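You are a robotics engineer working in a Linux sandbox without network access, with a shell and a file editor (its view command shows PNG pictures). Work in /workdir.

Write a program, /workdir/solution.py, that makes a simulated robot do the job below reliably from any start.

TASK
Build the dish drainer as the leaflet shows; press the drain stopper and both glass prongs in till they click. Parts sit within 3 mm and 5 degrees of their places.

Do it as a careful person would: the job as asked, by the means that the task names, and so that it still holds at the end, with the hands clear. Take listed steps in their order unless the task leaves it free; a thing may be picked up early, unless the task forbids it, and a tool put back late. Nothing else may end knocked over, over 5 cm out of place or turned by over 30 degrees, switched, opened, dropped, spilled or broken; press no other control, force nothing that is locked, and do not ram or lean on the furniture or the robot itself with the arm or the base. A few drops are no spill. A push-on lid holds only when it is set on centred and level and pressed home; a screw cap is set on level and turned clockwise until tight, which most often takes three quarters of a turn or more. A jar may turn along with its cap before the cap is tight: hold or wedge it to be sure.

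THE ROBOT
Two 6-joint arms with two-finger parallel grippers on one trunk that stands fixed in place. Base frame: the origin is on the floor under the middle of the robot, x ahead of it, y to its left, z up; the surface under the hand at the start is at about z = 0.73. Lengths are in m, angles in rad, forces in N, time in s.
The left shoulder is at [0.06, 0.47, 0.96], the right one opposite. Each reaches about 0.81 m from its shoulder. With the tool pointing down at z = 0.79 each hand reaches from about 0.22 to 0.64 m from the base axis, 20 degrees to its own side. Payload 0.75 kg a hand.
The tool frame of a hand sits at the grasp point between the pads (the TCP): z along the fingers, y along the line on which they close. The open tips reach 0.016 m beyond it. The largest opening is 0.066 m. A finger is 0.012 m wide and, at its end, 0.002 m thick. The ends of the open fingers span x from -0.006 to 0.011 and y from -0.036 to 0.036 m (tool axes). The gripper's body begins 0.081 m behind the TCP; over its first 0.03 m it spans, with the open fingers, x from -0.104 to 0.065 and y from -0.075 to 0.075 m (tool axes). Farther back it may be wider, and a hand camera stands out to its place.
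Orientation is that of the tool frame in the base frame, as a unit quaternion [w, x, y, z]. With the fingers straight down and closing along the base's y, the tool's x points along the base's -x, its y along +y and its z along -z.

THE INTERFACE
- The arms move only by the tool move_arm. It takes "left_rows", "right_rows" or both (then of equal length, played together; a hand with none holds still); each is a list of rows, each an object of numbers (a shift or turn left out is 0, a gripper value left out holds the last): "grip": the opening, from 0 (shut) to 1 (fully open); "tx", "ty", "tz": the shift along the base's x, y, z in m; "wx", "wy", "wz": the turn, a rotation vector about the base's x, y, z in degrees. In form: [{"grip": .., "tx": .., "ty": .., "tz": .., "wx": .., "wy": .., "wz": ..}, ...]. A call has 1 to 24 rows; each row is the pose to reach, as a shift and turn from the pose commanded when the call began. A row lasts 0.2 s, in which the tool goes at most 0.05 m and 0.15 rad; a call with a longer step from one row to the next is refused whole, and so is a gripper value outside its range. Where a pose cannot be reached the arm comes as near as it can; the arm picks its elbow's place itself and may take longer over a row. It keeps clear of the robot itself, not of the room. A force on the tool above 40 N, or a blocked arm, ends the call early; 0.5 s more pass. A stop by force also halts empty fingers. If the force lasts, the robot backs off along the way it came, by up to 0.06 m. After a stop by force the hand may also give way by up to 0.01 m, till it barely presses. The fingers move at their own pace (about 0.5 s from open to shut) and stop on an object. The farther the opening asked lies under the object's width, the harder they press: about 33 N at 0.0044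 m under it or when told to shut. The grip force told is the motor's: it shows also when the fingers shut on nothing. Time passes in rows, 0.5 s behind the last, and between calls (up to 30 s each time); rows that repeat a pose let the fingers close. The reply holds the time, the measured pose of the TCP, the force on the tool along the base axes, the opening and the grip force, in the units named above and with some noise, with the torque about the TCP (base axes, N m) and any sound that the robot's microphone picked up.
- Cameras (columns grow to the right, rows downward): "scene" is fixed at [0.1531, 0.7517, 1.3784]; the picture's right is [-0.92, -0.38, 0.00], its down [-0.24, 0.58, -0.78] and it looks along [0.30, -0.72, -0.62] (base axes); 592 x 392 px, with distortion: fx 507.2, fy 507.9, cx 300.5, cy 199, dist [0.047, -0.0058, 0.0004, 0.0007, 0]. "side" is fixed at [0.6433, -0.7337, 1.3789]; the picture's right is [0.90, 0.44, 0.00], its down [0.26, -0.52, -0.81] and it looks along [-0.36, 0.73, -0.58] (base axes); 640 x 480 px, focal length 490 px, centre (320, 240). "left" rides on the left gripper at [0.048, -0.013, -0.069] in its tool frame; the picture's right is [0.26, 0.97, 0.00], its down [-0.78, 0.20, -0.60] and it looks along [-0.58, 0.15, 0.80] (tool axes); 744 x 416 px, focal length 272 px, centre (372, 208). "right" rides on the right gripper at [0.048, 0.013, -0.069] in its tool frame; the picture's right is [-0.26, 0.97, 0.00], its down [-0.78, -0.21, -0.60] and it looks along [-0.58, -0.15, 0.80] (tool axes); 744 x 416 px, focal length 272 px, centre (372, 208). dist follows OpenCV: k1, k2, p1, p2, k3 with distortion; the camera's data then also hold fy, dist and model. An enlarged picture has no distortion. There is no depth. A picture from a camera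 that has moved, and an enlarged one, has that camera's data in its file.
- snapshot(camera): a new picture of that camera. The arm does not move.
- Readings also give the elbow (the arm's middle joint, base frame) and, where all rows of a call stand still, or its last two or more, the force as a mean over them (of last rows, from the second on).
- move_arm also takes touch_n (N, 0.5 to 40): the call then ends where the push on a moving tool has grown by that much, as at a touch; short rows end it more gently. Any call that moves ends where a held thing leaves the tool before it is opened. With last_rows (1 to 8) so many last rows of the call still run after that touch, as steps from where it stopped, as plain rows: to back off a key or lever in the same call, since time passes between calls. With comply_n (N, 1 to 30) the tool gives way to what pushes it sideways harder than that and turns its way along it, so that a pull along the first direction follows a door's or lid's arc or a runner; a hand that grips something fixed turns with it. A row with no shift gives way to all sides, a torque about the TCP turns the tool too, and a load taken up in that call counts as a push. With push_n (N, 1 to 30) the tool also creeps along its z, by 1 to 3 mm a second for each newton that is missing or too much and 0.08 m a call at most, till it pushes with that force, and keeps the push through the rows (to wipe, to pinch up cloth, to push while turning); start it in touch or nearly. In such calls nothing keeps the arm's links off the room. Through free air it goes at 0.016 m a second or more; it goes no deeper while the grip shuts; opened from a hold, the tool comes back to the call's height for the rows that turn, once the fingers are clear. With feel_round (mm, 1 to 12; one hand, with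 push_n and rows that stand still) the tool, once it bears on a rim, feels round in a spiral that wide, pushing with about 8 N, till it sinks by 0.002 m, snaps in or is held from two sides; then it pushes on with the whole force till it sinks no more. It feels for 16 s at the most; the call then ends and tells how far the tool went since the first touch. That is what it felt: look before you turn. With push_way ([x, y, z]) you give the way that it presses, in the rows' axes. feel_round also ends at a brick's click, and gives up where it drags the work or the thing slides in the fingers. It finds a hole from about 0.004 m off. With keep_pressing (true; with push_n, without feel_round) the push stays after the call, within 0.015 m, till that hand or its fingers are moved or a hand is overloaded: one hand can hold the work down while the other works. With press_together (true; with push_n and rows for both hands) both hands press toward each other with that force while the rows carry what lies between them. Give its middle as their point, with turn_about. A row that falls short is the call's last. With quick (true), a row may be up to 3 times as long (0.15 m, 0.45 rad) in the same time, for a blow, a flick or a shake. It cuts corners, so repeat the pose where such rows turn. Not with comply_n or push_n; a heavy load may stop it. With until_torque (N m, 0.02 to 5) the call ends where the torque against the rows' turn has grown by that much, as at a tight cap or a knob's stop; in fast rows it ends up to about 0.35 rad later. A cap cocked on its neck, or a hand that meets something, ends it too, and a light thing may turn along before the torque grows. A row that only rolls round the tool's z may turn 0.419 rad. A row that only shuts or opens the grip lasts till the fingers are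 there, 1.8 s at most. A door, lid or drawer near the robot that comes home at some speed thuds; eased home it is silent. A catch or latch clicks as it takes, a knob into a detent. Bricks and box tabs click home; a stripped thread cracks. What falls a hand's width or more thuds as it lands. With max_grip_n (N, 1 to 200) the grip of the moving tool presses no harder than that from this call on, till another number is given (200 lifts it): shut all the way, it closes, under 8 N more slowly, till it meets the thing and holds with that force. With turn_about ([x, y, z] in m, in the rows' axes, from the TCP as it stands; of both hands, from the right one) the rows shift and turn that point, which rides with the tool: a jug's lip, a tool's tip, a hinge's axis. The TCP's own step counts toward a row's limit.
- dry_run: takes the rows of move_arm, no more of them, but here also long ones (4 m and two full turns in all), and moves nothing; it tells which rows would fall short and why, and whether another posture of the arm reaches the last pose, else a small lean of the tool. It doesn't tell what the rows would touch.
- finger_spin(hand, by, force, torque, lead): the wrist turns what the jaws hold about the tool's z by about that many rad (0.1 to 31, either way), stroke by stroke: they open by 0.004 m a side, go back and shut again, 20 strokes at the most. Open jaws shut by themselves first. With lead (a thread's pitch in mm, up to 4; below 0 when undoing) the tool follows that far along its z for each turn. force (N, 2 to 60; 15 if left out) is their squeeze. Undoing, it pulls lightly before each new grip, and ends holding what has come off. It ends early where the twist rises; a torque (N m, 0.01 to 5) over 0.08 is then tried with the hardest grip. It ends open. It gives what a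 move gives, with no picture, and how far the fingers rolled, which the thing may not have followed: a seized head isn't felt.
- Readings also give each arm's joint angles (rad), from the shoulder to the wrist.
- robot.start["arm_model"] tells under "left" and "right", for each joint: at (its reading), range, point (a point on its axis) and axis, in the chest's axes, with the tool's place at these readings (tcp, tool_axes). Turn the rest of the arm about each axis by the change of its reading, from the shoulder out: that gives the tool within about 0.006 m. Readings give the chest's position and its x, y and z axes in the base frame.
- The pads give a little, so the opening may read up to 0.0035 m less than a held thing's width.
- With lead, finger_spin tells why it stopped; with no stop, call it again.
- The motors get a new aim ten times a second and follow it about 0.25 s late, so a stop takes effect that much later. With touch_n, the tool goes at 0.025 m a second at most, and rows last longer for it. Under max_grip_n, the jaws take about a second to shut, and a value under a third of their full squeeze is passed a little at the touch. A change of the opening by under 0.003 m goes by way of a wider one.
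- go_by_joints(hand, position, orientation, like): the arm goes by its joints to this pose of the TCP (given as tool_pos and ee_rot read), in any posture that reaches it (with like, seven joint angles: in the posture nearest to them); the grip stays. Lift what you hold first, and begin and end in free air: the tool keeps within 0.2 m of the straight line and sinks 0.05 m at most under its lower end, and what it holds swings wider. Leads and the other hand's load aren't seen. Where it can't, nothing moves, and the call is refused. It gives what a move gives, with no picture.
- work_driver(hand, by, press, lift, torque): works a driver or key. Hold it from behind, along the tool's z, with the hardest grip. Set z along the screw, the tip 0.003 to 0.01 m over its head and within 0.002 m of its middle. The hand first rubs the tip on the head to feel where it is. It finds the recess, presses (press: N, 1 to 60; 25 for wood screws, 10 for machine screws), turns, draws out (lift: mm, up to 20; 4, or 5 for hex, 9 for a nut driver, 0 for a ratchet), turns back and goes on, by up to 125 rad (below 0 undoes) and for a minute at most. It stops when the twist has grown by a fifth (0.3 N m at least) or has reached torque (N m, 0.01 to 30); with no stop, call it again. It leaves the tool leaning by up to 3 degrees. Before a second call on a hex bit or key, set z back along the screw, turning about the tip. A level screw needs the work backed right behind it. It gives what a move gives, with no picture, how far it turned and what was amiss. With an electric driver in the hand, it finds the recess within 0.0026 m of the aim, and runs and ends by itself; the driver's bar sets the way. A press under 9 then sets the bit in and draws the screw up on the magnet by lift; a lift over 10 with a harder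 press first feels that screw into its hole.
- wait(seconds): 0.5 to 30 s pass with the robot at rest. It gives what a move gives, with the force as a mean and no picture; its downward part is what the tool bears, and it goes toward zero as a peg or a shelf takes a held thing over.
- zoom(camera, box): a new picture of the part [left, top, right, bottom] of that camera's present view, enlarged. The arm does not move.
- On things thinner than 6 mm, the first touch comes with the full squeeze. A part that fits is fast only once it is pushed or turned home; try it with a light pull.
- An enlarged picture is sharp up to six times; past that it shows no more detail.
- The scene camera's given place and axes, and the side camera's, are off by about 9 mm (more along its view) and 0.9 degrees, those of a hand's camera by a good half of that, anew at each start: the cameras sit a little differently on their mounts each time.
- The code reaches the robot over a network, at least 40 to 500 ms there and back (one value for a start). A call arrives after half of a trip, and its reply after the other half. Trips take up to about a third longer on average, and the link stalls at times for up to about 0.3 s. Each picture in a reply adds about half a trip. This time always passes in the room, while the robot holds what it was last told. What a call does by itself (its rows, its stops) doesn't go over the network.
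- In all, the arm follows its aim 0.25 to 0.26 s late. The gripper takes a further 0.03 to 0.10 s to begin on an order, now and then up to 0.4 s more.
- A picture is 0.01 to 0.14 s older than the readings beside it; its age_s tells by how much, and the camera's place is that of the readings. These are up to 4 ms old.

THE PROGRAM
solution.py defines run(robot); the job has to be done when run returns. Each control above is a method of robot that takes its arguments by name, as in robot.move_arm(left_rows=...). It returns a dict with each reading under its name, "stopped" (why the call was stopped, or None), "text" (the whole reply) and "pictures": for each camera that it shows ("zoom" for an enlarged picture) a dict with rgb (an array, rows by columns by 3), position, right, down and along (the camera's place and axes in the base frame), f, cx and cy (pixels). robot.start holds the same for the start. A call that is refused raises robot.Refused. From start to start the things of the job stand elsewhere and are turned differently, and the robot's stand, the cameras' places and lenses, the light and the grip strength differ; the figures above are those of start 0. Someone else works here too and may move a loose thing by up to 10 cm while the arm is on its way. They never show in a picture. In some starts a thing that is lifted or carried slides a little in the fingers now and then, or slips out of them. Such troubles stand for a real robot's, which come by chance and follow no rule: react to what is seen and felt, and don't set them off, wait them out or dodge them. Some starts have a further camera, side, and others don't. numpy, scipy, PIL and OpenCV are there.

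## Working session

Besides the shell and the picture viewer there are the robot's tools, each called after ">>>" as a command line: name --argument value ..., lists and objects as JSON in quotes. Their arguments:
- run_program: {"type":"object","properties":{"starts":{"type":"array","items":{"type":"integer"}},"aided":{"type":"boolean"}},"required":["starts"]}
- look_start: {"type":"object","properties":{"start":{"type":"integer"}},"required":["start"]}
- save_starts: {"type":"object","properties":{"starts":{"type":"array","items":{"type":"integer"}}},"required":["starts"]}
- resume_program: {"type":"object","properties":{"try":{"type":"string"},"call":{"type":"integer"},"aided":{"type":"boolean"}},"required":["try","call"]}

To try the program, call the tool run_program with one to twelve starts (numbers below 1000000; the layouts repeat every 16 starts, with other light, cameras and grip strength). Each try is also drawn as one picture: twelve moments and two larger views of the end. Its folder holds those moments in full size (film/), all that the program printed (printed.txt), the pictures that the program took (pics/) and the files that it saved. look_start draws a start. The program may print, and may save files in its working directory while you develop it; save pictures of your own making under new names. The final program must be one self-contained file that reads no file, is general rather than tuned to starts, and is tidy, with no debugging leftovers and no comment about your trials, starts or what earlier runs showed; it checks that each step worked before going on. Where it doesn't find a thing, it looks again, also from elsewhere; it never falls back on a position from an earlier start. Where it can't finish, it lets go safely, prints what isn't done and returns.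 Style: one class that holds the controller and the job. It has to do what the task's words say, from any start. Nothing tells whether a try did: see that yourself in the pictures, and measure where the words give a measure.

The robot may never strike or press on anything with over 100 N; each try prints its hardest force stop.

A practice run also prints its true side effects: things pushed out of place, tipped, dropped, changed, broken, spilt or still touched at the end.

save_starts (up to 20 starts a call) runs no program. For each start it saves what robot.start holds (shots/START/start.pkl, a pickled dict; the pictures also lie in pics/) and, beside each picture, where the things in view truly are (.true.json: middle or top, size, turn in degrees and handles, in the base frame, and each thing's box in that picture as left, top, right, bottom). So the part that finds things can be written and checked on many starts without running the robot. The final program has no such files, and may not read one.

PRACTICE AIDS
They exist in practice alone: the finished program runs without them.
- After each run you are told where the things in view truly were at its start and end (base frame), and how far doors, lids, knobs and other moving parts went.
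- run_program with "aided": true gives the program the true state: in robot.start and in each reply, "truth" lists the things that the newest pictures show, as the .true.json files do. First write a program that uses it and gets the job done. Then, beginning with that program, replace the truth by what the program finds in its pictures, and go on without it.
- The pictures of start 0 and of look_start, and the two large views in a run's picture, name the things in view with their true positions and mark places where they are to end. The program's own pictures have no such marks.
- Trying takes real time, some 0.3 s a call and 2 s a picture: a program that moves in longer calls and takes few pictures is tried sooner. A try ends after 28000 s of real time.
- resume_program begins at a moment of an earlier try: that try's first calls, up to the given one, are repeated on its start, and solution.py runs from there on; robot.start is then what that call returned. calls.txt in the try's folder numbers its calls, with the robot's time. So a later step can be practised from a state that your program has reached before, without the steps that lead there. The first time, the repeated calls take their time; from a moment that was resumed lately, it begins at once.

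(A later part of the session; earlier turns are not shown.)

```bash
cd /workdir && cat src/f_job.py; cat dev/wrap.py dev/ed.py dev/off.py dev/ov.py dev/t9.py
```

```text
    # ------------------------------------------------------------ looking for things

    def lookouts(self, places):
        views = []
        for x, y, heading, tilt in places:
            for arm in self.arms:
                if not arm.held:
                    self.travel(arm, frame((x, y * arm.side, 1.07), attitude(heading * arm.side, tilt)), OPENING)
                    views.append(self.snapshot(arm, blur=6))
        return views

    def survey(self):
        """Calibrates the hand cameras on the fingers and finds the whole kit."""
        views = [self.new_view(arm, self.robot.start['pictures'][arm.name], blur=8) for arm in self.arms]
        for view in views:
            self.fit(view, view.fingers)
        kinds = ('hoop holder', 'prong holder', 'divider rack', 'rail', 'rail', 'stopper', 'cup')
        missing = [self.base] + [self.new_thing(kind) for kind in kinds]
        for places in LOOKOUTS:
            views += self.lookouts(places)
            for thing in missing:
                if self.find(thing, views) and thing is self.base:
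                    self.note_surroundings()
            missing = [thing for thing in missing if not thing.parent]
            if not missing:
                return
        if not self.base.parent:
            raise RuntimeError('the base is not in sight')

    def note_surroundings(self):
        """Marks the space behind the base, where the leaflet leans, as one to keep out of."""
        self.first_place = frame(self.pose(self.base)[:3, 3])
        leaflet = self.first_place @ frame((0.13, 0, 0), rot((0, 30 * DEG, 0))) @ frame((0.05, 0, 0.155))
        self.fixtures.append((leaflet, np.array([0.05, 0.22, 0.155])))

    def root(self, thing):
        return thing if thing.parent is self.table else self.root(thing.parent)

    def search(self, thing):
        """Finds a thing again that is no longer where it was."""
        place = self.pose(thing)[:3, 3]
        thing.parent = None
        arms = sorted((arm for arm in self.arms if not arm.held), key=lambda arm: norm(arm.shoulder - place))
        views = []
        for arm in (arms[0], arms[0], arms[-1]):
            self.watch(arm, place[None], 0.36, -10, unlike=self.pose(arm))
            views.append(self.snapshot(arm, blur=4))
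            if len(views) > 1 and self.find(thing, views, near=(place, 0.16)):
                return True
        return any(self.find(thing, self.lookouts(places)) for places in LOOKOUTS)

    def confirm(self, thing, views, shift):
        """Measures a thing again, allowing for a small shift of what it stands on. Tells whether it is there."""
        root = self.root(thing)
        self.loosen(root.slot, self.slide_sd(self.pose(root), shift, min(shift / root.mesh.half.max(), 3 * DEG)))
        return self.fit_all(views, self.family(root)) > 0.5

    # ------------------------------------------------------------ taking

    def grasp(self, arm, thing, tool, opening):
        """Goes by sight to a tool pose given in a thing's axes, and shuts the fingers."""
        def short_of(distance):
            return self.pose(thing) @ tool @ frame((0, 0, -distance))

        def look(shift):
            if not self.confirm(thing, [self.snapshot(arm)], shift):
                self.line(arm, short_of(0.12), opening=OPENING)
                self.search(self.root(thing))
                raise RuntimeError('the %s is not where it was' % thing.kind)

        self.travel(arm, short_of(0.08), OPENING)
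        look(3 * MM)
        self.line(arm, short_of(0.028), opening=opening)
        look(MM)
        self.line(arm, short_of(0.008), 0.008)
        self.steer(arm, short_of(0))
        self.relax(arm)
        self.set_grip(arm, 0)

    def loosen_in_hand(self, arm, sd):
        self.loosen(arm.held.slot, sd * np.array([MM, MM, MM, DEG, DEG, DEG]), about=inverse(self.in_hand(arm)) @ frame(PAD))

    def pick(self, plan):
        arm, part = plan.arm, plan.part
        self.grasp(arm, part, plan.tool, plan.hold.opening)
        if not -3.8 * MM < arm.opening - plan.hold.width < 4 * MM:
            raise RuntimeError('the fingers missed the %s' % part.kind)
        # The pads centre and square the part; it keeps its place and turn along them.
        offset = gap(frame(PAD), inverse(self.pose(arm)) @ self.pose(part) @ plan.tool @ frame(PAD))
        self.put(part, arm, moved(frame(PAD), offset * [1, 0, 1, 0, 1, 0]) @ inverse(plan.tool @ frame(PAD)), np.zeros(6))
        arm.held = part
        self.loosen_in_hand(arm, [1, 0.5, 1, 0.8, 1, 0.8])
        self.line(arm, raised(self.pose(arm), 0.05), 0.007)

    # ------------------------------------------------------------ fitting

    def tool_over(self, plan, height):
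        """The tool pose that has the held part so high over its seat."""
        return raised(self.seat_pose(plan.seat), height) @ plan.spin @ inverse(self.in_hand(plan.arm))

    def offset(self, plan):
        """How far the part's lower end is off the line of its seat, and how high over it."""
        step = gap(self.seat_pose(plan.seat) @ plan.spin, self.pose(plan.part))
        swing = 0 if plan.part.kind in CLICKING else abs(step[5]) * plan.part.mesh.half[:2].max()
        return norm(step[:2]) + swing, step[2]

    def sights(self, plan, *heights):
        """The part's corners at some heights over its seat."""
        seat = self.seat_pose(plan.seat)
        return np.vstack([carry(raised(seat, height), plan.part.mesh.corners) for height in heights])

    def post_watcher(self, plan):
        feet = self.sights(plan, plan.seat.depth + 4 * MM)[::2]
        way = [self.joints_to(plan.arm, self.tool_over(plan, h)) for h in (0, plan.seat.depth, plan.seat.depth + 0.06)]
        self.watch(self.other(plan.arm), feet, 0.2, 25, avoid=way)

    def inspect(self, plan, first=False):
        """Measures the held part against its seat with both cameras. Tells whether the base is in place."""
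        arm, watcher = plan.arm, self.other(plan.arm)
        points = np.vstack([self.sights(plan, self.offset(plan)[1]), self.sights(plan, max(plan.seat.depth - 0.03, 0))])
        points = np.vstack([points + 0.012, points - 0.012])
        views = [self.snapshot(watcher) if first else self.close_up(watcher, points), self.snapshot(arm)]
        if not self.confirm(self.base, views, 3 * MM if first else 0.5 * MM):
            return False
        self.loosen_in_hand(arm, [1.5, 0.1, 1.5, 0.2, 1.5, 0.2])
        if self.fit_all(views[::-1], [plan.part]) < 0.45:
            self.loosen_in_hand(arm, [4, 1, 4, 3, 8, 2])
            if self.fit_all(views, [plan.part]) < 0.4:
                raise RuntimeError('the %s is not seen in the hand' % plan.part.kind)
        return True

    def lower(self, plan, height):
        """Comes down over the seat in steps that keep the joints turning one way, correcting as it goes."""
        for _ in range(5):
            aside, now = self.offset(plan)
            if now < height + 1.5 * MM and (aside < MM or now < height - 0.5 * MM):
                break
            step = np.clip(0.6 * (now - height), 3 * MM, 0.02)
            self.steer(plan.arm, self.tool_over(plan, min(max(now - step, height), now - MM)),
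                       0.4 * DEG if now > plan.seat.depth + 8 * MM else DEG)

    def sink(self, plan):
        """Pushes the part down its seat, harder where it sticks. Tells whether it got home."""
        arm, seat = plan.arm, plan.seat
        self.heard, push = '', 0.0
        for _ in range(40):
            height = self.offset(plan)[1]
            inside = height < seat.depth - 3 * MM
            step = np.clip(height / 3, 4 * MM, 0.012) if inside else 3.5 * MM
            self.steer(arm, self.tool_over(plan, max(height - step, -2 * MM)), push=push)
            now = self.offset(plan)[1]
            if seat.kind in CLICKING and ('click' in self.heard or 'snap' in self.heard):
                return True
            if height - now > MM:
                push /= 2
                continue
            if seat.kind not in CLICKING and now < 2 * MM:
                return True
            entered = now < seat.depth - 2 * MM
            push += 4 if entered else 2
            if push > (2 if not entered else 24 if seat.kind in CLICKING else 12):
                break
        return False

    def place(self, plan):
        arm, seat = plan.arm, plan.seat
        self.travel(arm, self.tool_over(plan, seat.depth + 0.03))
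        self.post_watcher(plan)
        if not self.inspect(plan, first=True):
            raise RuntimeError('the base is not where it was')
        for _ in range(5):
            self.lower(plan, seat.depth + 0.014)
            self.inspect(plan)
            self.lower(plan, seat.depth + 0.006)
            self.inspect(plan)
            self.lower(plan, seat.depth + 0.002)
            if self.sink(plan):
                return
            self.relax(arm)
            self.inspect(plan)
            self.line(arm, raised(self.pose(arm), seat.depth + 0.022 - self.offset(plan)[1]), 0.007)
        raise RuntimeError('the %s does not go in' % seat.kind)

    def let_go(self, arm, opening):
        self.relax(arm)
        if arm.held:
            self.hand_over(arm.held, self.base, [0.7 * MM] * 3 + [DEG] * 3)
            arm.held = None
        self.set_grip(arm, opening)
        self.line(arm, self.pose(arm) @ frame((0, 0, -0.05)), 0.01)

    def install(self, plan):
        self.pick(plan)
        self.place(plan)
        self.let_go(plan.arm, plan.hold.opening)
        views = [self.close_up(self.other(plan.arm), self.sights(plan, -0.02, 0.02)), self.snapshot(plan.arm)]
        self.confirm(self.base, views, MM)
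        aside, height = self.offset(plan)
        if np.hypot(aside, height) > 3 * MM:
            raise RuntimeError('the %s does not sit right' % plan.part.kind)

    def settle(self, part, seat):
        """Records that a part sits in a seat."""
        parent = self.fitted('cup')[0] if seat.kind == 'divider' else self.base
        wobble = 0.15 if seat.kind in ('rail', 'cup') else 1.5
        self.put(part, parent, seat.rel, np.r_[[0.4 * MM] * 3, wobble * DEG, wobble * DEG, 0.3 * DEG])

    def slide_base(self, slide):
        arm = slide.arm
        self.grasp(arm, self.base, slide.tool, 0.016)
        start, before = self.pose(arm), self.pose(self.base)[:3, 3]
        try:
            for stop in slide.stops:
                self.line(arm, frame(stop) @ start, 0.008, push=0)
        finally:
            self.base.rel = frame((self.pose(arm) - start)[:3, 3] * [1, 1, 0]) @ self.base.rel
        self.let_go(arm, 0.016)
        self.line(arm, self.pose(arm) @ frame((0, 0, -0.07)), opening=OPENING)
        if not self.confirm(self.base, [self.snapshot(arm)], 8 * MM):
            self.search(self.base)

    # ------------------------------------------------------------ the job

    def next_plan(self):
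        """The plan for the next seat in the leaflet's order."""
        waiting = [seat for seat in self.seats if not seat.part]
        plans = [self.best_plan(seat) for seat in waiting if seat.kind == waiting[0].kind]
        if waiting[0].kind != 'hoop':
            return min(plans, key=lambda plan: plan.cost)
        # Hoops that need a free hole to change hands in go first; the others are set toward the watching hand.
        hardest = max(plans, key=lambda plan: plan.cost)
        if hardest.cost > self.EASY:
            return hardest
        return max(plans, key=lambda plan: plan.arm.side * self.seat_pose(plan.seat)[1, 3])

    def halfway_seat(self, plan):
        """A place on the base to set a part down at, so that it can be taken anew."""
        if plan.part.parent is self.base:
            return None
        if plan.part.kind in ('stopper', 'rail'):
            return new_seat(plan.part.kind, (RAILS[0][0], 0, 8), 0)
        free = [seat for seat in self.seats if seat.kind == plan.part.kind == 'hoop' and not seat.part and seat is not plan.seat]
        return min(free, key=lambda seat: abs(self.seat_pose(seat)[1, 3] - 0.03 * plan.arm.side), default=None)

    def advance(self):
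        plan = self.next_plan()
        seat = plan.seat
        if plan.cost > self.EASY:
            slide = self.best_slide(seat)
            if slide:
                return self.slide_base(slide)
            halfway = self.halfway_seat(plan)
            relay = halfway and self.best_plan(halfway)
            if relay and relay.cost < plan.cost - 0.7:
                self.install(relay)
                self.settle(relay.part, halfway)
                if seat.kind != 'hoop':
                    return
                plan = self.best_plan(seat)
        self.install(plan)
        self.settle(plan.part, seat)
        plan.part.seat, seat.part = seat, plan.part

    def build(self):
        self.survey()
        failures = 0
        while any(not seat.part for seat in self.seats) and failures < 3:
            try:
                self.advance()
            except RuntimeError as trouble:
                print('Trying again:', trouble)
                failures += 1
                for arm in self.arms:
                    if arm.held:
                        self.let_go(arm, arm.opening + 0.012)
                        failures = 9
        for arm in self.arms:
            self.park(arm)


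def run(robot):
    DrainerBuilder(robot).build()


# ================= development wrapper =================
import pickle as _pk, time as _tm, traceback as _tb
class _Robot:
    def __init__(s, r):
        s.r, s.start, s.Refused, s.n, s.t, s.truth = r, r.start, r.Refused, 0, 0, r.start.get('truth')
        s.f = open('log.pkl', 'wb'); s.txt = open('log.txt', 'w'); s.t0 = _tm.time(); s.keep('start', {}, r.start)
    def keep(s, name, k, r):
        for cam, p in r['pictures'].items(): p['file'] = '%03d_%s.png' % (s.n, cam)
        s.dump((name, s.n, k, dict(r, pictures={c: {a: b for a, b in p.items() if a != 'rgb'} for c, p in r['pictures'].items()})))
    def dump(s, x): _pk.dump(x, s.f); s.f.flush()
    def say(s, *a): print('%d %.0fs' % (s.n, s.t), *a, file=s.txt, flush=True)
    def __getattr__(s, name):
        def call(**k):
            r = getattr(s.r, name)(**k); s.n += 1; s.t = r.get('time_s', s.t); s.keep(name, k, r)
            if r['pictures']: s.truth = r.get('truth')
            if r['stopped'] or r.get('heard') or any('reach' in x for x in r): s.say('  !!', r['stopped'], r.get('heard'), [(x, v) for x, v in r.items() if 'reach' in x])
            return r
        return call
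def _f(v, k=1e3, d=1): return '[' + ' '.join('%.*f' % (d, x * k) for x in np.ravel(v)) + ']'
def _g(g): return _f(g[:3]) + _f(g[3:], 1 / DEG)
class _Dev(DrainerBuilder):
    plan = None
    def new_view(s, arm, picture, blur=1.0):
        v = super().new_view(arm, picture, blur); v.file = picture['file']; return v
    def fit(s, view, thing, *a, **k):
        r = super().fit(view, thing, *a, **k)
        if r[1]: s.fits = getattr(s, 'fits', [])[-40:] + ['%s%s:%.2f/%d' % (thing.kind[:2], view.file[-6], *r)]
        return r
    def keep_views(s, views):
        for v in views:
            W = inverse(s.pose(v.camera, v))
            s.robot.dump(('view', s.robot.n, v.file, dict(f=v.f, centre=v.centre, size=v.size, W=W, arm=v.arm.name,
                things=[(t.kind, W @ s.pose(t, v), t.parent.kind) for t in s.located()], fingers=[(a.opening, W @ s.pose(a, v)) for a in s.arms])))
    def find(s, thing, views, *a, **k):
        s.fits = []; r = super().find(thing, views, *a, **k); s.keep_views(views)
        s.robot.say('find', thing.kind, r, *((_f(s.pose(thing)[:3, 3], 1, 3), '%.0f' % (yaw_of(s.pose(thing)) / DEG)) if r else s.fits[:12])); return r
    def confirm(s, thing, views, *a, **k):
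        s.fits = []; root = s.root(thing); T = s.pose(root); r = super().confirm(thing, views, *a, **k); s.keep_views(views)
        s.robot.say('  confirm', thing.kind, r, _g(gap(T, s.pose(root))), *s.fits[:14]); s.fits = []; s.views = views; return r
    def state(s, plan):
        S = s.seat_pose(plan.seat) @ plan.spin
        return _g(gap(S, s.pose(plan.part)))
    def true_state(s, plan):
        tr = s.robot.truth or []; name = dict(rail='drainer rail', hoop='plate hoop', cup='cutlery cup', divider='cup divider', prong='glass prong', stopper='drain stopper')[plan.part.kind]
        B = [t for t in tr if t['name'] == 'drainer base']; c = s.box(plan.part)[0][:3, 3]; P = [t for t in tr if t['name'] == name and norm(c - t['centre']) < 0.025]
        if not B or not P: return ''
        P = min(P, key=lambda t: norm(c - t['centre']))
        return 'err ' + _f(c - s.box(s.base)[0][:3, 3] - (np.array(P['centre']) - B[0]['centre'])) + ' tilt %s' % P['tilt']
    def inspect(s, plan, *a, **k):
        H = s.in_hand(plan.arm)
        try: return super().inspect(plan, *a, **k)
        finally:
            s.keep_views(s.views)
            if plan.arm.held: s.robot.say('  inspect', s.state(plan), *s.fits, 'inhand', _g(gap(H, s.in_hand(plan.arm))), s.true_state(plan))
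    def steer(s, arm, goal, *a, **k):
        super().steer(arm, goal, *a, **k)
        s.robot.say('    steer', s.state(s.plan) if arm.held else _g(gap(goal, s.pose(arm))), 'push', k.get('push'), 'e', _f(arm.command - arm.q, d=0), 'play', _f(arm.play, d=0), 'F', _f(arm.force, 1, 0))
    def watch(s, arm, points, *a, **k):
        r = super().watch(arm, points, *a, **k); s.robot.say('  watch', arm.name, r, 'cam-target', _f(s.pose(arm.camera)[:3, 3] - points.mean(0), d=0)); return r
    def set_grip(s, arm, opening):
        super().set_grip(arm, opening); s.robot.say('  grip', opening, arm.opening)
    def install(s, plan):
        s.plan = plan; s.robot.say('INSTALL', plan.part.kind, plan.arm.name, _f(plan.seat.rel[:3, 3], d=0), 'cost %.2f' % plan.cost, 'toolz', _f(plan.tool[:3, 2], 1, 2), 'real %.0f' % (_tm.time() - s.robot.t0))
        try: return super().install(plan)
        except RuntimeError as e: s.robot.say('FAILED', e); raise
        finally:
            if plan.part.parent and s.base.parent: s.robot.say('END', s.state(plan), s.true_state(plan))
    def slide_base(s, slide):
        T = s.pose(s.base); s.robot.say('SLIDE', slide.arm.name, _f(slide.stops), _f(slide.tool[:3, 3]))
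        super().slide_base(slide); s.robot.say('END slid', _g(gap(T, s.pose(s.base))))
def run(robot):
    r = _Robot(robot)
    try: _Dev(r).build()
    except Exception: r.say(_tb.format_exc()); print(_tb.format_exc()[-600:])
    r.say('FINISHED real %.0f cpu %.0f' % (_tm.time() - r.t0, _tm.process_time()))
import glob
def sub(old, new, count=1):
    hits=[f for f in glob.glob('/workdir/src/*.py')+['/workdir/dev/wrap.py'] if old in open(f).read()]
    assert len(hits)==1, (hits, old[:60])
    s=open(hits[0]).read(); assert count==0 or s.count(old)==count, (s.count(old), old[:60])
    open(hits[0],'w').write(s.replace(old,new))
def method(name, new):
    "replace a method (or function) of the solution"
    import re
    for f in glob.glob('/workdir/src/*.py'):
        s=open(f).read()
        mm=re.search(r'^( *)def %s\(.*?(?=^\1(?:def |# -----)|^\S|\Z)'%name, s, re.S|re.M) if ('    def %s('%name) in s else re.search(r'^()def %s\(.*?\n(?=\S|\Z)'%name, s, re.S|re.M)
        if mm:
            tail='' if not new.strip() else '\n\n' if mm.group(1) else '\n\n\n'
            open(f,'w').write(s[:mm.start()]+new.strip('\n')+tail+s[mm.end():]); return
    raise KeyError(name)
"offline helpers"
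import sys, glob, json, pickle, time, types
sys.path.insert(0, '/workdir')
import numpy as np, cv2
from mont import mont
def load():
    src = '\n\n'.join(open(f).read() for f in sorted(glob.glob('/workdir/src/*.py')))
    m = types.ModuleType('sol'); open('/workdir/tmp/cat.py','w').write(src)
    exec(compile(src, '/workdir/tmp/cat.py', 'exec'), m.__dict__); return m
def truths(S):
    out = {}
    for f in glob.glob(f'/workdir/shots/{S%16}/pics/*.true.json'):
        for t in json.load(open(f))['things']: out[(t['name'], tuple(t['centre']))] = t
    return list(out.values())
NAME = {'base':'drainer base','rail':'drainer rail','hoop':'plate hoop','cup':'cutlery cup','divider':'cup divider','prong':'glass prong','stopper':'drain stopper'}
def draw(m, b, view, things=None, scale=1):
    im = np.clip(view.image,0,255).astype(np.uint8)
    im = cv2.resize(im, None, fx=scale, fy=scale, interpolation=cv2.INTER_CUBIC)
    for t in things or b.located() + [view.fingers]:
        M = m.inverse(b.pose(view.camera, view)) @ b.pose(t, view)
        p = m.contour(view, t.mesh, M, *b.scene(view))
        if p is None: continue
        for (u, v), e in zip(p.uv, p.either):
            x, y = int(round((u+.5)*scale-.5)), int(round((v+.5)*scale-.5))
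            im[y, x] = (0,255,255) if e else (255,0,0)
    return im
def readlog(d):
    f=open(f'/workdir/runs/{d}/log.pkl','rb'); out=[]
    while True:
        try: out.append(pickle.load(f))
        except Exception: return out
def saved_views(d):
    return {x[2]:x[3] for x in readlog(d) if x[0]=='view'}
def as_view(m, d, name, v, meshes):
    from PIL import Image
    view=types.SimpleNamespace(image=np.array(Image.open(picmap(d)[name]).convert('RGB')).astype('f4'),f=v['f'],centre=v['centre'],size=v['size'])
    scene=[(meshes[k],M) for k,M,_ in v['things']]+[(m.finger_mesh(o),M) for o,M in v['fingers']]
    return view,scene
def overlay(m, d, name, v, meshes, scale=1, marks=True):
    view,scene=as_view(m,d,name,v,meshes)
    im=view.image*min(2.5,200/np.percentile(view.image,95))
    im=cv2.resize(np.clip(im,0,255).astype(np.uint8),None,fx=scale,fy=scale,interpolation=cv2.INTER_CUBIC if scale>1 else cv2.INTER_AREA)
    for model,M in scene if marks else []:
        p=m.contour(view,model,M,scene,v['W'][:3,2])
        if p is None: continue
        for (u,w),e in zip(p.uv,p.either): im[int(round((w+.5)*scale-.5)),int(round((u+.5)*scale-.5))]=(0,255,255) if e else (255,0,0)
    cv2.putText(im,name,(3,12),0,.45,(255,255,0)); return im
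import os, functools
@functools.lru_cache(None)
def picmap(d):
    mine=[p['file'] for x in readlog(d) if x[0]!='view' and x[1]>0 for p in x[3]['pictures'].values()]
    theirs=sorted((f for f in glob.glob(f'/workdir/runs/{d}/pics/*.png') if not os.path.basename(f).startswith('000')),key=lambda f:int(os.path.basename(f).split('_')[0]))
    return dict(zip(mine,theirs),**{f'000_{c}.png':f'/workdir/runs/{d}/pics/000_{c}.png' for c in ('left','right')})
"ov.py run cols scale n n n (negative n: no marks)"
from off import *
from PIL import Image
m=load(); meshes=m.all_meshes(); d=sys.argv[1]; V=saved_views(d); ims=[]; sc=float(sys.argv[3])
for n in map(int,sys.argv[4:]):
    name=min(picmap(d),key=lambda k:abs(int(k.split('_')[0])-abs(n))); f=picmap(d)[name]; s=sc*744/Image.open(f).width
    ims.append(overlay(m,d,name,V[name],meshes,s,n>0) if name in V else cv2.resize(np.array(Image.open(f).convert('RGB')),None,fx=s,fy=s))
mont(ims,'/workdir/tmp/a.png',int(sys.argv[2]))
"offline planning on true layouts"
from off import *
m = load()
def setup(S):
    st=pickle.load(open(f'/workdir/shots/{S}/start.pkl','rb'))
    b=m.DrainerBuilder(types.SimpleNamespace(start=st)); tr=truths(S)
    if S==10: tr.append(dict(name='prong holder',centre=[.711,-.224],yaw=91))
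    for kind in ['base','hoop holder','prong holder','divider rack','rail','cup','stopper']:
        c=[t for t in tr if t['name']==NAME.get(kind,kind)]
        if not c: print('   missing',kind)
        for t in c:
            th=b.base if kind=='base' else b.new_thing(kind)
            b.put(th,b.table,m.flat(*t['centre'][:2],0,np.radians(t['yaw'])),np.zeros(6))
    b.note_surroundings()
    return b
if __name__=='__main__':
  for S in map(int, sys.argv[1:]):
    b=setup(S); t0=time.time(); out=[]
    def slide(sl):
        out.append('[SLIDE %s %s]'%(sl.arm.name[0],np.round(sl.stops[-1][:2]*100).astype(int))); b.base.rel=m.frame(sl.stops[-1])@b.base.rel
    def install(plan):
        out.append('%s%s%d:%.1f%s'%(plan.seat.kind[0],plan.arm.name[0].upper(),round(np.degrees(np.arccos(-plan.tool[2,2]))),plan.cost,'!!' if plan.cost>2.5 else ''))
    b.slide_base,b.install=slide,install
    while any(not s.part for s in b.seats) and len(out)<30:
        try: b.advance()
        except RuntimeError as e: out.append(str(e)); break
    print(S,np.round(b.first_place[:2,3],2),' '.join(out),'%.0fs'%(time.time()-t0))
```

>>> run_program --starts '[0,1,3,5,6,7]' --aided true

```text
start 0: the program ran to its end; ended at 743 s after 566 calls; force stops 0; side effects: none; picture: runs/014_start0/film.png
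truly, at the start (base frame, m): drainer base middle [0.494, -0.008, 0.742], turned -89.0 degrees; drainer rail middle [0.273, 0.077, 0.741], turned -92.0 degrees; drainer rail middle [0.328, -0.156, 0.741], turned -76.0 degrees; plate hoop middle [0.434, 0.403, 0.789], turned -82.0 degrees; plate hoop middle [0.439, 0.365, 0.789], turned -82.0 degrees; plate hoop middle [0.444, 0.327, 0.789], turned -82.0 degrees; plate hoop middle [0.449, 0.29, 0.789], turned -82.0 degrees; plate hoop middle [0.454, 0.252, 0.789], turned -82.0 degrees; cutlery cup middle [0.439, -0.251, 0.775], turned -87.0 degrees; cup divider middle [0.412, -0.374, 0.792], turned -81.0 degrees; glass prong middle [0.618, -0.279, 0.793], turned 99.0 degrees; glass prong middle [0.626, -0.331, 0.793], turned 99.0 degrees; drain stopper middle [0.308, -0.292, 0.743], turned -37.0 degrees; hoop holder middle [0.444, 0.327, 0.752], turned -82.0 degrees; divider rack middle [0.412, -0.374, 0.75], turned -81.0 degrees; prong holder middle [0.622, -0.305, 0.74], turned -81.0 degrees
truly, at the end (base frame, m): drainer base middle [0.458, 0.021, 0.742], turned -88.0 degrees; drainer rail middle [0.401, 0.066, 0.749], turned -88.0 degrees; drainer rail middle [0.511, 0.07, 0.749], turned -88.0 degrees; plate hoop middle [0.454, 0.135, 0.789], turned -88.0 degrees; plate hoop middle [0.455, 0.103, 0.789], turned -88.0 degrees; plate hoop middle [0.456, 0.068, 0.789], turned -88.0 degrees; plate hoop middle [0.459, 0.001, 0.789], turned -88.0 degrees; plate hoop middle [0.457, 0.038, 0.789], turned -88.0 degrees; cutlery cup middle [0.505, -0.09, 0.783], turned -89.0 degrees; cup divider middle [0.505, -0.09, 0.794], turned 91.0 degrees; glass prong middle [0.426, -0.064, 0.797], turned 152.0 degrees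; glass prong middle [0.428, -0.114, 0.797], turned 122.0 degrees; drain stopper middle [0.387, -0.09, 0.754], turned -92.0 degrees; divider rack middle [0.412, -0.374, 0.75], turned -80.0 degrees; hoop holder middle [0.446, 0.326, 0.752], turned -83.0 degrees; prong holder middle [0.621, -0.305, 0.74], turned -82.0 degrees

start 1: the program ran to its end; ended at 612 s after 519 calls; force stops 0; side effects: none; picture: runs/014_start1/film.png
truly, at the start (base frame, m): drainer base middle [0.544, 0.037, 0.742], turned -87.0 degrees; drainer rail middle [0.353, 0.18, 0.741], turned -98.0 degrees; drainer rail middle [0.368, -0.046, 0.741], turned -107.0 degrees; plate hoop middle [0.604, 0.45, 0.789], turned -84.0 degrees; plate hoop middle [0.608, 0.412, 0.789], turned -84.0 degrees; plate hoop middle [0.612, 0.374, 0.789], turned -84.0 degrees; plate hoop middle [0.615, 0.337, 0.789], turned -84.0 degrees; plate hoop middle [0.619, 0.299, 0.789], turned -84.0 degrees; cutlery cup middle [0.502, -0.194, 0.775], turned 3.0 degrees; cup divider middle [0.418, -0.216, 0.792], turned -75.0 degrees; glass prong middle [0.619, -0.219, 0.793], turned 89.0 degrees; glass prong middle [0.618, -0.271, 0.793], turned 89.0 degrees; drain stopper middle [0.357, -0.304, 0.743], turned -127.0 degrees; divider rack middle [0.418, -0.216, 0.75], turned -75.0 degrees; hoop holder middle [0.612, 0.374, 0.752], turned -84.0 degrees
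truly, at the end (base frame, m): drainer base middle [0.459, 0.058, 0.742], turned -91.0 degrees; drainer rail middle [0.405, 0.105, 0.749], turned -91.0 degrees; drainer rail middle [0.515, 0.104, 0.749], turned -91.0 degrees; plate hoop middle [0.462, 0.171, 0.789], turned -91.0 degrees; plate hoop middle [0.461, 0.137, 0.789], turned -91.0 degrees; plate hoop middle [0.46, 0.105, 0.789], turned -91.0 degrees; plate hoop middle [0.459, 0.075, 0.789], turned -91.0 degrees; plate hoop middle [0.46, 0.043, 0.789], turned -91.0 degrees; cutlery cup middle [0.5, -0.055, 0.783], turned -91.0 degrees; cup divider middle [0.5, -0.055, 0.794], turned 89.0 degrees; glass prong middle [0.423, -0.076, 0.797], turned 118.0 degrees; glass prong middle [0.423, -0.026, 0.797], turned 118.0 degrees; drain stopper middle [0.383, -0.05, 0.754], turned 13.0 degrees; divider rack middle [0.416, -0.217, 0.75], turned -76.0 degrees; hoop holder middle [0.611, 0.374, 0.752], turned -84.0 degrees; prong holder middle [0.618, -0.244, 0.74], turned -92.0 degrees

start 3: the program ran to its end; ended at 507 s after 370 calls; force stops 3, the hardest at 40 N; side effects: none; picture: runs/014_start3/film.png
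truly, at the start (base frame, m): drainer base middle [0.546, 0.113, 0.742], turned -90.0 degrees; drainer rail middle [0.342, 0.202, 0.741], turned -79.0 degrees; drainer rail middle [0.384, -0.064, 0.741], turned -91.0 degrees; plate hoop middle [0.504, 0.502, 0.789], turned -80.0 degrees; plate hoop middle [0.511, 0.465, 0.789], turned -80.0 degrees; plate hoop middle [0.517, 0.427, 0.789], turned -80.0 degrees; plate hoop middle [0.524, 0.39, 0.789], turned -80.0 degrees; plate hoop middle [0.531, 0.352, 0.789], turned -80.0 degrees; cutlery cup middle [0.476, -0.144, 0.775], turned -93.0 degrees; cup divider middle [0.606, -0.297, 0.792], turned -65.0 degrees; glass prong middle [0.582, -0.097, 0.793], turned 86.0 degrees; glass prong middle [0.579, -0.149, 0.793], turned 86.0 degrees; drain stopper middle [0.356, 0.068, 0.743], turned -63.0 degrees; hoop holder middle [0.517, 0.427, 0.752], turned -80.0 degrees; prong holder middle [0.58, -0.123, 0.74], turned -94.0 degrees
truly, at the end (base frame, m): drainer base middle [0.486, 0.09, 0.742], turned -100.0 degrees; drainer rail middle [0.44, 0.146, 0.749], turned -100.0 degrees; drainer rail middle [0.549, 0.127, 0.749], turned -100.0 degrees; plate hoop middle [0.507, 0.199, 0.789], turned -101.0 degrees; plate hoop middle [0.501, 0.171, 0.789], turned -100.0 degrees; plate hoop middle [0.496, 0.139, 0.789], turned -100.0 degrees; plate hoop middle [0.484, 0.076, 0.789], turned -100.0 degrees; plate hoop middle [0.49, 0.108, 0.789], turned -100.0 degrees; cutlery cup middle [0.509, -0.028, 0.783], turned -101.0 degrees; cup divider middle [0.606, -0.297, 0.792], turned -65.0 degrees; glass prong middle [0.576, -0.111, 0.793], turned 90.0 degrees; glass prong middle [0.577, -0.162, 0.793], turned 91.0 degrees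; drain stopper middle [0.393, -0.004, 0.754], turned -65.0 degrees; divider rack middle [0.606, -0.297, 0.75], turned -65.0 degrees; prong holder middle [0.577, -0.136, 0.74], turned -90.0 degrees; hoop holder middle [0.517, 0.427, 0.752], turned -80.0 degrees
Trying again: right hand out of reach, approached as far as the arm can
Trying again: stopped in row 5 (right hand): the force on the tool passed its limit at 40 N (the readings are from after the stop); the commanded pose is now the measured one
Trying again: stopped in row 3 (right hand): the force on the tool passed its limit at 40 N (the readings are from after the stop); the commanded pose is now the measured one
n park
    self.follow(arm, self.route(arm, frame((0.36, 0.42 * arm.side, 1.03), attitude(0, 0))))
    ~~~~~~~~~~~^^^^^^^^^^^^^^^^^^^^^^^^^^^^^^^^^^^^^^^^^^^^^^^^^^^^^^^^^^^^^^^^^^^^^^^^^^^^
  File "solution.py", line 869, in follow
    self.send(arm, commands + commands[-1:] * far, opening)
    ~~~~~~~~~^^^^^^^^^^^^^^^^^^^^^^^^^^^^^^^^^^^^^^^^^^^^^^
  File "solution.py", line 847, in send
    raise RuntimeError(trouble)
RuntimeError: stopped in row 4 (right hand): the force on the tool passed its limit at 40 N (the readings are from after the stop); the commanded pose is now the measured one

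start 5: the program ran to its end; ended at 604 s after 491 calls; force stops 0; side effects: none; picture: runs/014_start5/film.png
truly, at the start (base frame, m): drainer base middle [0.458, -0.071, 0.742], turned -88.0 degrees; drainer rail middle [0.271, 0.098, 0.741], turned 116.0 degrees; drainer rail middle [0.271, -0.167, 0.741], turned -109.0 degrees; plate hoop middle [0.495, 0.345, 0.789], turned -71.0 degrees; plate hoop middle [0.507, 0.309, 0.789], turned -71.0 degrees; plate hoop middle [0.52, 0.273, 0.789], turned -71.0 degrees; plate hoop middle [0.532, 0.237, 0.789], turned -71.0 degrees; plate hoop middle [0.545, 0.201, 0.789], turned -71.0 degrees; cutlery cup middle [0.294, -0.419, 0.775], turned -78.0 degrees; cup divider middle [0.285, -0.318, 0.792], turned -96.0 degrees; glass prong middle [0.549, -0.337, 0.793], turned 62.0 degrees; glass prong middle [0.524, -0.383, 0.793], turned 62.0 degrees; drain stopper middle [0.412, -0.439, 0.743], turned -85.0 degrees; divider rack middle [0.285, -0.318, 0.75], turned -96.0 degrees; hoop holder middle [0.52, 0.273, 0.752], turned -71.0 degrees; prong holder middle [0.537, -0.36, 0.74], turned -118.0 degrees
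truly, at the end (base frame, m): drainer base middle [0.355, 0.042, 0.742], turned -90.0 degrees; drainer rail middle [0.41, 0.088, 0.749], turned 90.0 degrees; drainer rail middle [0.3, 0.088, 0.749], turned -90.0 degrees; plate hoop middle [0.355, 0.149, 0.789], turned -90.0 degrees; plate hoop middle [0.354, 0.118, 0.789], turned -90.0 degrees; plate hoop middle [0.355, 0.086, 0.789], turned -90.0 degrees; plate hoop middle [0.355, 0.057, 0.789], turned -90.0 degrees; plate hoop middle [0.355, 0.027, 0.789], turned -90.0 degrees; cutlery cup middle [0.399, -0.071, 0.783], turned -90.0 degrees; cup divider middle [0.399, -0.071, 0.794], turned -90.0 degrees; glass prong middle [0.322, -0.093, 0.797], turned 118.0 degrees; glass prong middle [0.322, -0.043, 0.797], turned 118.0 degrees; drain stopper middle [0.282, -0.068, 0.754], turned -67.0 degrees; divider rack middle [0.285, -0.319, 0.75], turned -96.0 degrees; prong holder middle [0.533, -0.361, 0.74], turned -118.0 degrees; hoop holder middle [0.519, 0.274, 0.752], turned -71.0 degrees
Trying again: the stopper is not where it was

start 6: the program ran to its end; ended at 146 s after 118 calls; force stops 0; side effects: none; picture: runs/014_start6/film.png
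truly, at the start (base frame, m): drainer base middle [0.42, -0.047, 0.742], turned -89.0 degrees; drainer rail middle [0.269, 0.088, 0.741], turned 89.0 degrees; drainer rail middle [0.263, -0.155, 0.741], turned -84.0 degrees; plate hoop middle [0.481, 0.342, 0.789], turned -107.0 degrees; plate hoop middle [0.47, 0.306, 0.789], turned -107.0 degrees; plate hoop middle [0.459, 0.269, 0.789], turned -107.0 degrees; plate hoop middle [0.449, 0.233, 0.789], turned -107.0 degrees; plate hoop middle [0.438, 0.196, 0.789], turned -107.0 degrees; cutlery cup middle [0.307, -0.379, 0.775], turned 8.0 degrees; cup divider middle [0.435, -0.37, 0.792], turned -85.0 degrees; glass prong middle [0.522, -0.333, 0.793], turned 87.0 degrees; glass prong middle [0.519, -0.385, 0.793], turned 87.0 degrees; drain stopper middle [0.235, -0.287, 0.743], turned -136.0 degrees; hoop holder middle [0.459, 0.269, 0.752], turned -107.0 degrees; divider rack middle [0.435, -0.37, 0.75], turned -85.0 degrees; leaflet middle [0.678, -0.093, 0.863], turned -89.0 degrees
truly, at the end (base frame, m): drainer base middle [0.398, -0.062, 0.742], turned -89.0 degrees; drainer rail middle [0.342, -0.015, 0.749], turned 90.0 degrees; drainer rail middle [0.263, -0.155, 0.741], turned -84.0 degrees; plate hoop middle [0.481, 0.342, 0.789], turned -107.0 degrees; plate hoop middle [0.47, 0.306, 0.789], turned -107.0 degrees; plate hoop middle [0.459, 0.269, 0.789], turned -107.0 degrees; plate hoop middle [0.449, 0.233, 0.789], turned -107.0 degrees; plate hoop middle [0.438, 0.196, 0.789], turned -107.0 degrees; cutlery cup middle [0.307, -0.379, 0.775], turned 8.0 degrees; cup divider middle [0.435, -0.37, 0.792], turned -85.0 degrees; glass prong middle [0.522, -0.333, 0.793], turned 87.0 degrees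; glass prong middle [0.519, -0.385, 0.793], turned 87.0 degrees; drain stopper middle [0.325, -0.171, 0.754], turned -110.0 degrees; divider rack middle [0.435, -0.37, 0.75], turned -85.0 degrees; hoop holder middle [0.459, 0.269, 0.752], turned -107.0 degrees; prong holder middle [0.52, -0.359, 0.74], turned -93.0 degrees
Trying again: the rail is not where it was
Trying again: the rail is not where it was
Trying again: the rail is not where it was

start 7: the program ran to its end; ended at 657 s after 570 calls; force stops 0; side effects: none; picture: runs/014_start7/film.png
truly, at the start (base frame, m): drainer base middle [0.471, -0.08, 0.742], turned -93.0 degrees; drainer rail middle [0.364, 0.214, 0.741], turned 108.0 degrees; drainer rail middle [0.287, 0.059, 0.741], turned -89.0 degrees; plate hoop middle [0.538, 0.351, 0.789], turned -98.0 degrees; plate hoop middle [0.533, 0.313, 0.789], turned -98.0 degrees; plate hoop middle [0.527, 0.276, 0.789], turned -98.0 degrees; plate hoop middle [0.522, 0.238, 0.789], turned -98.0 degrees; plate hoop middle [0.516, 0.2, 0.789], turned -98.0 degrees; cutlery cup middle [0.299, -0.235, 0.775], turned -175.0 degrees; cup divider middle [0.48, -0.449, 0.792], turned -65.0 degrees; glass prong middle [0.566, -0.293, 0.793], turned 95.0 degrees; glass prong middle [0.571, -0.345, 0.793], turned 95.0 degrees; drain stopper middle [0.321, -0.124, 0.743], turned -153.0 degrees; hoop holder middle [0.527, 0.276, 0.752], turned -98.0 degrees; prong holder middle [0.568, -0.319, 0.74], turned -85.0 degrees
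truly, at the end (base frame, m): drainer base middle [0.404, 0.005, 0.742], turned -90.0 degrees; drainer rail middle [0.459, 0.052, 0.749], turned -90.0 degrees; drainer rail middle [0.349, 0.051, 0.749], turned -90.0 degrees; plate hoop middle [0.404, 0.116, 0.789], turned -89.0 degrees; plate hoop middle [0.403, 0.081, 0.789], turned -89.0 degrees; plate hoop middle [0.403, 0.049, 0.789], turned -89.0 degrees; plate hoop middle [0.404, 0.022, 0.789], turned -89.0 degrees; plate hoop middle [0.404, -0.012, 0.789], turned -89.0 degrees; cutlery cup middle [0.448, -0.108, 0.783], turned 90.0 degrees; cup divider middle [0.448, -0.108, 0.794], turned 90.0 degrees; glass prong middle [0.371, -0.129, 0.797], turned 151.0 degrees; glass prong middle [0.371, -0.079, 0.797], turned 151.0 degrees; drain stopper middle [0.331, -0.105, 0.754], turned -146.0 degrees; divider rack middle [0.481, -0.448, 0.75], turned -66.0 degrees; hoop holder middle [0.523, 0.276, 0.752], turned -97.0 degrees; prong holder middle [0.567, -0.318, 0.74], turned -84.0 degrees
Trying again: the rail is not where it was
Trying again: the divider does not sit right
```

```bash
cd /workdir; for s in 0 1 3 5 6 7; do echo "== $s"; grep -E "INSTALL|FAILED|SLIDE|FINISHED|!!" runs/014_start$s/log.txt | cut -c1-150 | sed 's/toolz//; s/INSTALL/I/' | awk '{printf "%s | ", $0} END {print ""}' | cut -c1-2200; done
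```

```text
== 0
12 13s I stopper right [110 -74 10] cost 0.07  [-0.09 -0.15 -0.98] real 25 | 79 97s   !! None snap [] | 84 102s I rail left [-46 -55 8] cost 0.14  [-0.09 0.00 -1.00] real 145 | 119 148s SLIDE left [-19.0 13.4 0.0 -37.9 26.8 0.0] [-97.0 -103.0 26.0] | 135 174s I rail left [-46 55 8] cost 0.81  [-0.57 0.00 -0.82] real 235 | 188 235s I hoop left [-110 0 8] cost 0.05  [0.00 0.00 -1.00] real 325 | 231 298s I hoop left [-78 0 8] cost 0.09  [-0.00 -0.09 -1.00] real 411 | 270 345s I hoop left [-46 0 8] cost 0.20  [-0.00 -0.26 -0.97] real 476 | 324 412s I hoop left [-14 0 8] cost 0.56  [-0.00 -0.34 -0.94] real 567 | 362 458s I hoop left [18 0 8] cost 1.84  [-0.00 -0.50 -0.87] real 628 | 395 500s I cup right [113 44 8] cost 0.19  [-0.00 -0.26 -0.97] real 685 | 446 568s I divider right [0 0 3] cost 0.33  [-0.42 0.00 -0.91] real 773 | 491 633s I prong right [135 -34 10] cost 0.08  [-0.00 -0.26 -0.97] real 843 | 523 680s   !! None snap [] | 528 685s I prong right [85 -34 10] cost 0.08  [-0.00 -0.26 -0.97] real 917 | 559 730s   !! None snap [] | 566 743s FINISHED real 1004 cpu 28 | 
== 1
12 10s I stopper right [110 -74 10] cost 0.14  [-0.15 0.09 -0.98] real 22 | 39 48s   !! None snap [] | 44 52s I rail left [-46 -55 8] cost 0.13  [-0.09 0.00 -1.00] real 81 | 83 98s SLIDE left [-5.7 15.3 0.0 -11.3 30.6 0.0] [-97.0 -103.0 26.0] | 99 120s I rail left [-46 55 8] cost 0.79  [-0.57 0.00 -0.82] real 168 | 154 173s I hoop left [-110 0 8] cost 0.06  [-0.00 -0.17 -0.98] real 250 | 192 214s I hoop left [-78 0 8] cost 0.16  [-0.00 -0.26 -0.97] real 310 | 233 262s I hoop left [-46 0 8] cost 0.37  [-0.00 -0.34 -0.94] real 379 | 271 301s I hoop left [-14 0 8] cost 0.76  [-0.00 -0.42 -0.91] real 442 | 310 347s SLIDE right [-42.8 2.8 0.0 -85.6 5.6 0.0] [6.5 -103.0 23.9] | 327 379s I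 hoop left [18 0 8] cost 0.17  [-0.00 -0.34 -0.94] real 544 | 365 423s I cup right [113 44 8] cost 0.33  [0.00 0.34 -0.94] real 603 | 402 468s I divider right [0 0 3] cost 0.38  [-0.50 0.00 -0.87] real 661 | 447 525s I prong right [85 -34 10] cost 0.07  [0.13 -0.22 -0.97] real 740 | 476 563s   !! None snap [] | 481 567s I prong right [135 -34 10] cost 0.12  [0.17 -0.30 -0.94] real 791 | 512 601s   !! None snap [] | 519 612s FINISHED real 843 cpu 26 | 
== 3
12 13s I stopper right [110 -74 10] cost 0.15  [0.30 0.17 -0.94] real 23 | 41 54s   !! None snap [] | 46 58s I rail left [-46 -55 8] cost 0.08  [0.09 -0.00 -1.00] real 80 | 81 104s I rail left [-46 55 8] cost 0.70  [-0.50 0.00 -0.87] real 132 | 120 156s I hoop left [-110 0 8] cost 0.04  [-0.00 -0.09 -1.00] real 201 | 157 205s I hoop left [-78 0 8] cost 0.06  [-0.00 -0.17 -0.98] real 267 | 196 251s I hoop left [-46 0 8] cost 0.15  [-0.00 -0.26 -0.97] real 330 | 231 299s I hoop left [-14 0 8] cost 0.37  [-0.00 -0.34 -0.94] real 400 | 270 344s I hoop left [18 0 8] cost 0.87  [-0.00 -0.34 -0.94] real 461 | 304 388s SLIDE right [-50.2 -3.7 0.0 -100.4 -7.4 0.0] [158.0 -61.1 26.4] | 327 436s I cup right [113 44 8] cost 0.95  [-0.00 -0.57 -0.82] real 572 | 364 487s I divider right [0 0 3] cost 0.92  [-0.57 0.00 -0.82] real 629 | 366 499s   !! None None [('right hand out of reach, approached as far as the arm can', 'row 24 (row 24: the arm is stretched; short by 0.004 m and 0.0 | 366 499s FAILED right hand out of reach, approached as far as the arm can | 366 499s I divider right [0 0 3] cost 0.92  [-0.57 0.00 -0.82] real 637 | 367 500s   !! stopped in row 5 (right hand): the force on the tool passed its limit at 40 N (the readings are from after the stop); the commanded pose | 367 500s FAILED stopped in row 5 (right hand): the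 force on the tool passed its limit at 40 N (the readings are from after the stop); the commanded po | 367 500s I divider right [0 0 3] cost 0.92  [-0.57 0.00 -0.82] real 638 | 368 502s   !! stopped in row 3 (right hand): the force on the tool passed its limit at 40 N (the readings are from after the stop); the commanded pose | 368 502s FAILED stopped in row 3 (right hand): the force on the tool passed its limit at 40 N (the readings are from after the stop); the commanded po | 370 506s   !! stopped in row 4 (right hand): the force on the tool passed its limit at 40 N (the readings are from after the stop); the commanded pose | 370 506s FINISHED real 643 cpu 21 | 
== 5
12 11s I stopper right [110 -74 10] cost 0.02  [-0.08 0.04 -1.00] real 23 | 21 28s FAILED the stopper is not where it was | 21 28s I stopper right [110 -74 10] cost 0.01  [0.00 0.00 -1.00] real 42 | 66 79s   !! None snap [] | 71 84s I rail right [-46 -55 8] cost 0.09  [0.00 0.00 -1.00] real 120 | 107 127s I rail right [-46 55 8] cost 0.70  [0.50 -0.00 -0.87] real 177 | 143 173s SLIDE left [-100.1 0.0 -0.0 -100.1 115.0 -0.0] [-97.0 -103.0 26.0] | 158 200s I hoop left [-110 0 8] cost 0.07  [0.00 0.00 -1.00] real 281 | 196 251s I hoop left [-78 0 8] cost 0.08  [0.00 0.00 -1.00] real 352 | 232 290s I hoop left [-46 0 8] cost 0.08  [0.00 0.00 -1.00] real 412 | 269 330s I hoop left [-14 0 8] cost 0.09  [0.00 0.00 -1.00] real 470 | 306 371s I hoop left [18 0 8] cost 0.10  [-0.00 -0.09 -1.00] real 527 | 344 412s I cup right [113 44 8] cost 0.05  [0.00 0.09 -1.00] real 582 | 378 458s I divider right [0 0 3] cost 0.10  [0.09 0.00 -1.00] real 638 | 420 506s I prong right [85 -34 10] cost 0.01  [0.00 0.00 -1.00] real 707 | 449 549s   !! None snap [] | 454 553s I prong right [135 -34 10] cost 0.02  [0.00 0.00 -1.00] real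 767 | 484 590s   !! None snap [] | 491 604s FINISHED real 827 cpu 26 | 
== 6
12 11s I stopper right [110 -74 10] cost 0.14  [-0.34 0.00 -0.94] real 20 | 38 43s   !! None snap [] | 43 47s I rail left [-46 -55 8] cost 0.07  [-0.09 0.00 -1.00] real 69 | 79 89s SLIDE right [-12.9 -7.4 -0.0 -25.7 -14.9 -0.0] [47.0 -103.0 26.0] | 95 112s I rail right [-46 55 8] cost 0.84  [-0.17 0.00 -0.98] real 149 | 102 120s FAILED the rail is not where it was | 102 120s I rail right [-46 55 8] cost 0.68  [-0.17 0.00 -0.98] real 160 | 109 130s FAILED the rail is not where it was | 109 130s I rail right [-46 55 8] cost 0.64  [-0.17 0.00 -0.98] real 172 | 116 140s FAILED the rail is not where it was | 118 146s FINISHED real 187 cpu 12 | 
== 7
12 11s I stopper right [110 -74 10] cost 0.01  [0.00 0.00 -1.00] real 22 | 38 43s   !! None snap [] | 43 47s I rail right [-46 -55 8] cost 0.10  [0.17 0.00 -0.98] real 73 | 79 89s SLIDE left [-5.6 9.8 -0.0 -11.2 19.5 -0.0] [-97.0 -103.0 26.0] | 95 112s SLIDE right [-0.1 2.4 -0.0 -0.3 4.8 -0.0] [158.0 3.0 26.0] | 110 131s SLIDE right [-0.7 1.3 0.0 -1.4 2.6 0.0] [158.0 63.0 26.0] | 125 148s I rail left [-46 0 8] cost 0.89  [0.42 -0.00 -0.91] real 196 | 134 159s FAILED the rail is not where it was | 134 159s SLIDE left [-0.0 62.3 -0.0 -63.7 62.3 -0.0] [-97.0 -103.0 26.0] | 149 181s I rail left [-46 55 8] cost 0.27  [0.09 -0.00 -1.00] real 239 | 190 229s I hoop left [-110 0 8] cost 0.04  [0.00 0.00 -1.00] real 306 | 227 272s I hoop left [-78 0 8] cost 0.05  [0.00 0.00 -1.00] real 368 | 267 314s I hoop left [-46 0 8] cost 0.09  [-0.00 -0.09 -1.00] real 435 | 304 353s I hoop left [-14 0 8] cost 0.28  [-0.00 -0.26 -0.97] real 491 | 340 391s I hoop left [18 0 8] cost 1.04  [-0.00 -0.42 -0.91] real 544 | 379 432s I cup right [113 44 8] cost 0.08  [0.00 0.00 -1.00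] real 600 | 413 474s I divider right [0 0 3] cost 0.11  [-0.09 0.00 -1.00] real 655 | 454 524s FAILED the divider does not sit right | 454 524s I divider right [0 0 3] cost 0.10  [-0.09 0.00 -1.00] real 726 | 495 564s I prong right [85 -34 10] cost 0.01  [0.00 0.00 -1.00] real 788 | 527 606s   !! None snap [] | 532 610s I prong right [135 -34 10] cost 0.02  [0.00 0.00 -1.00] real 840 | 563 645s   !! None snap [] | 570 657s FINISHED real 901 cpu 30 | 
```

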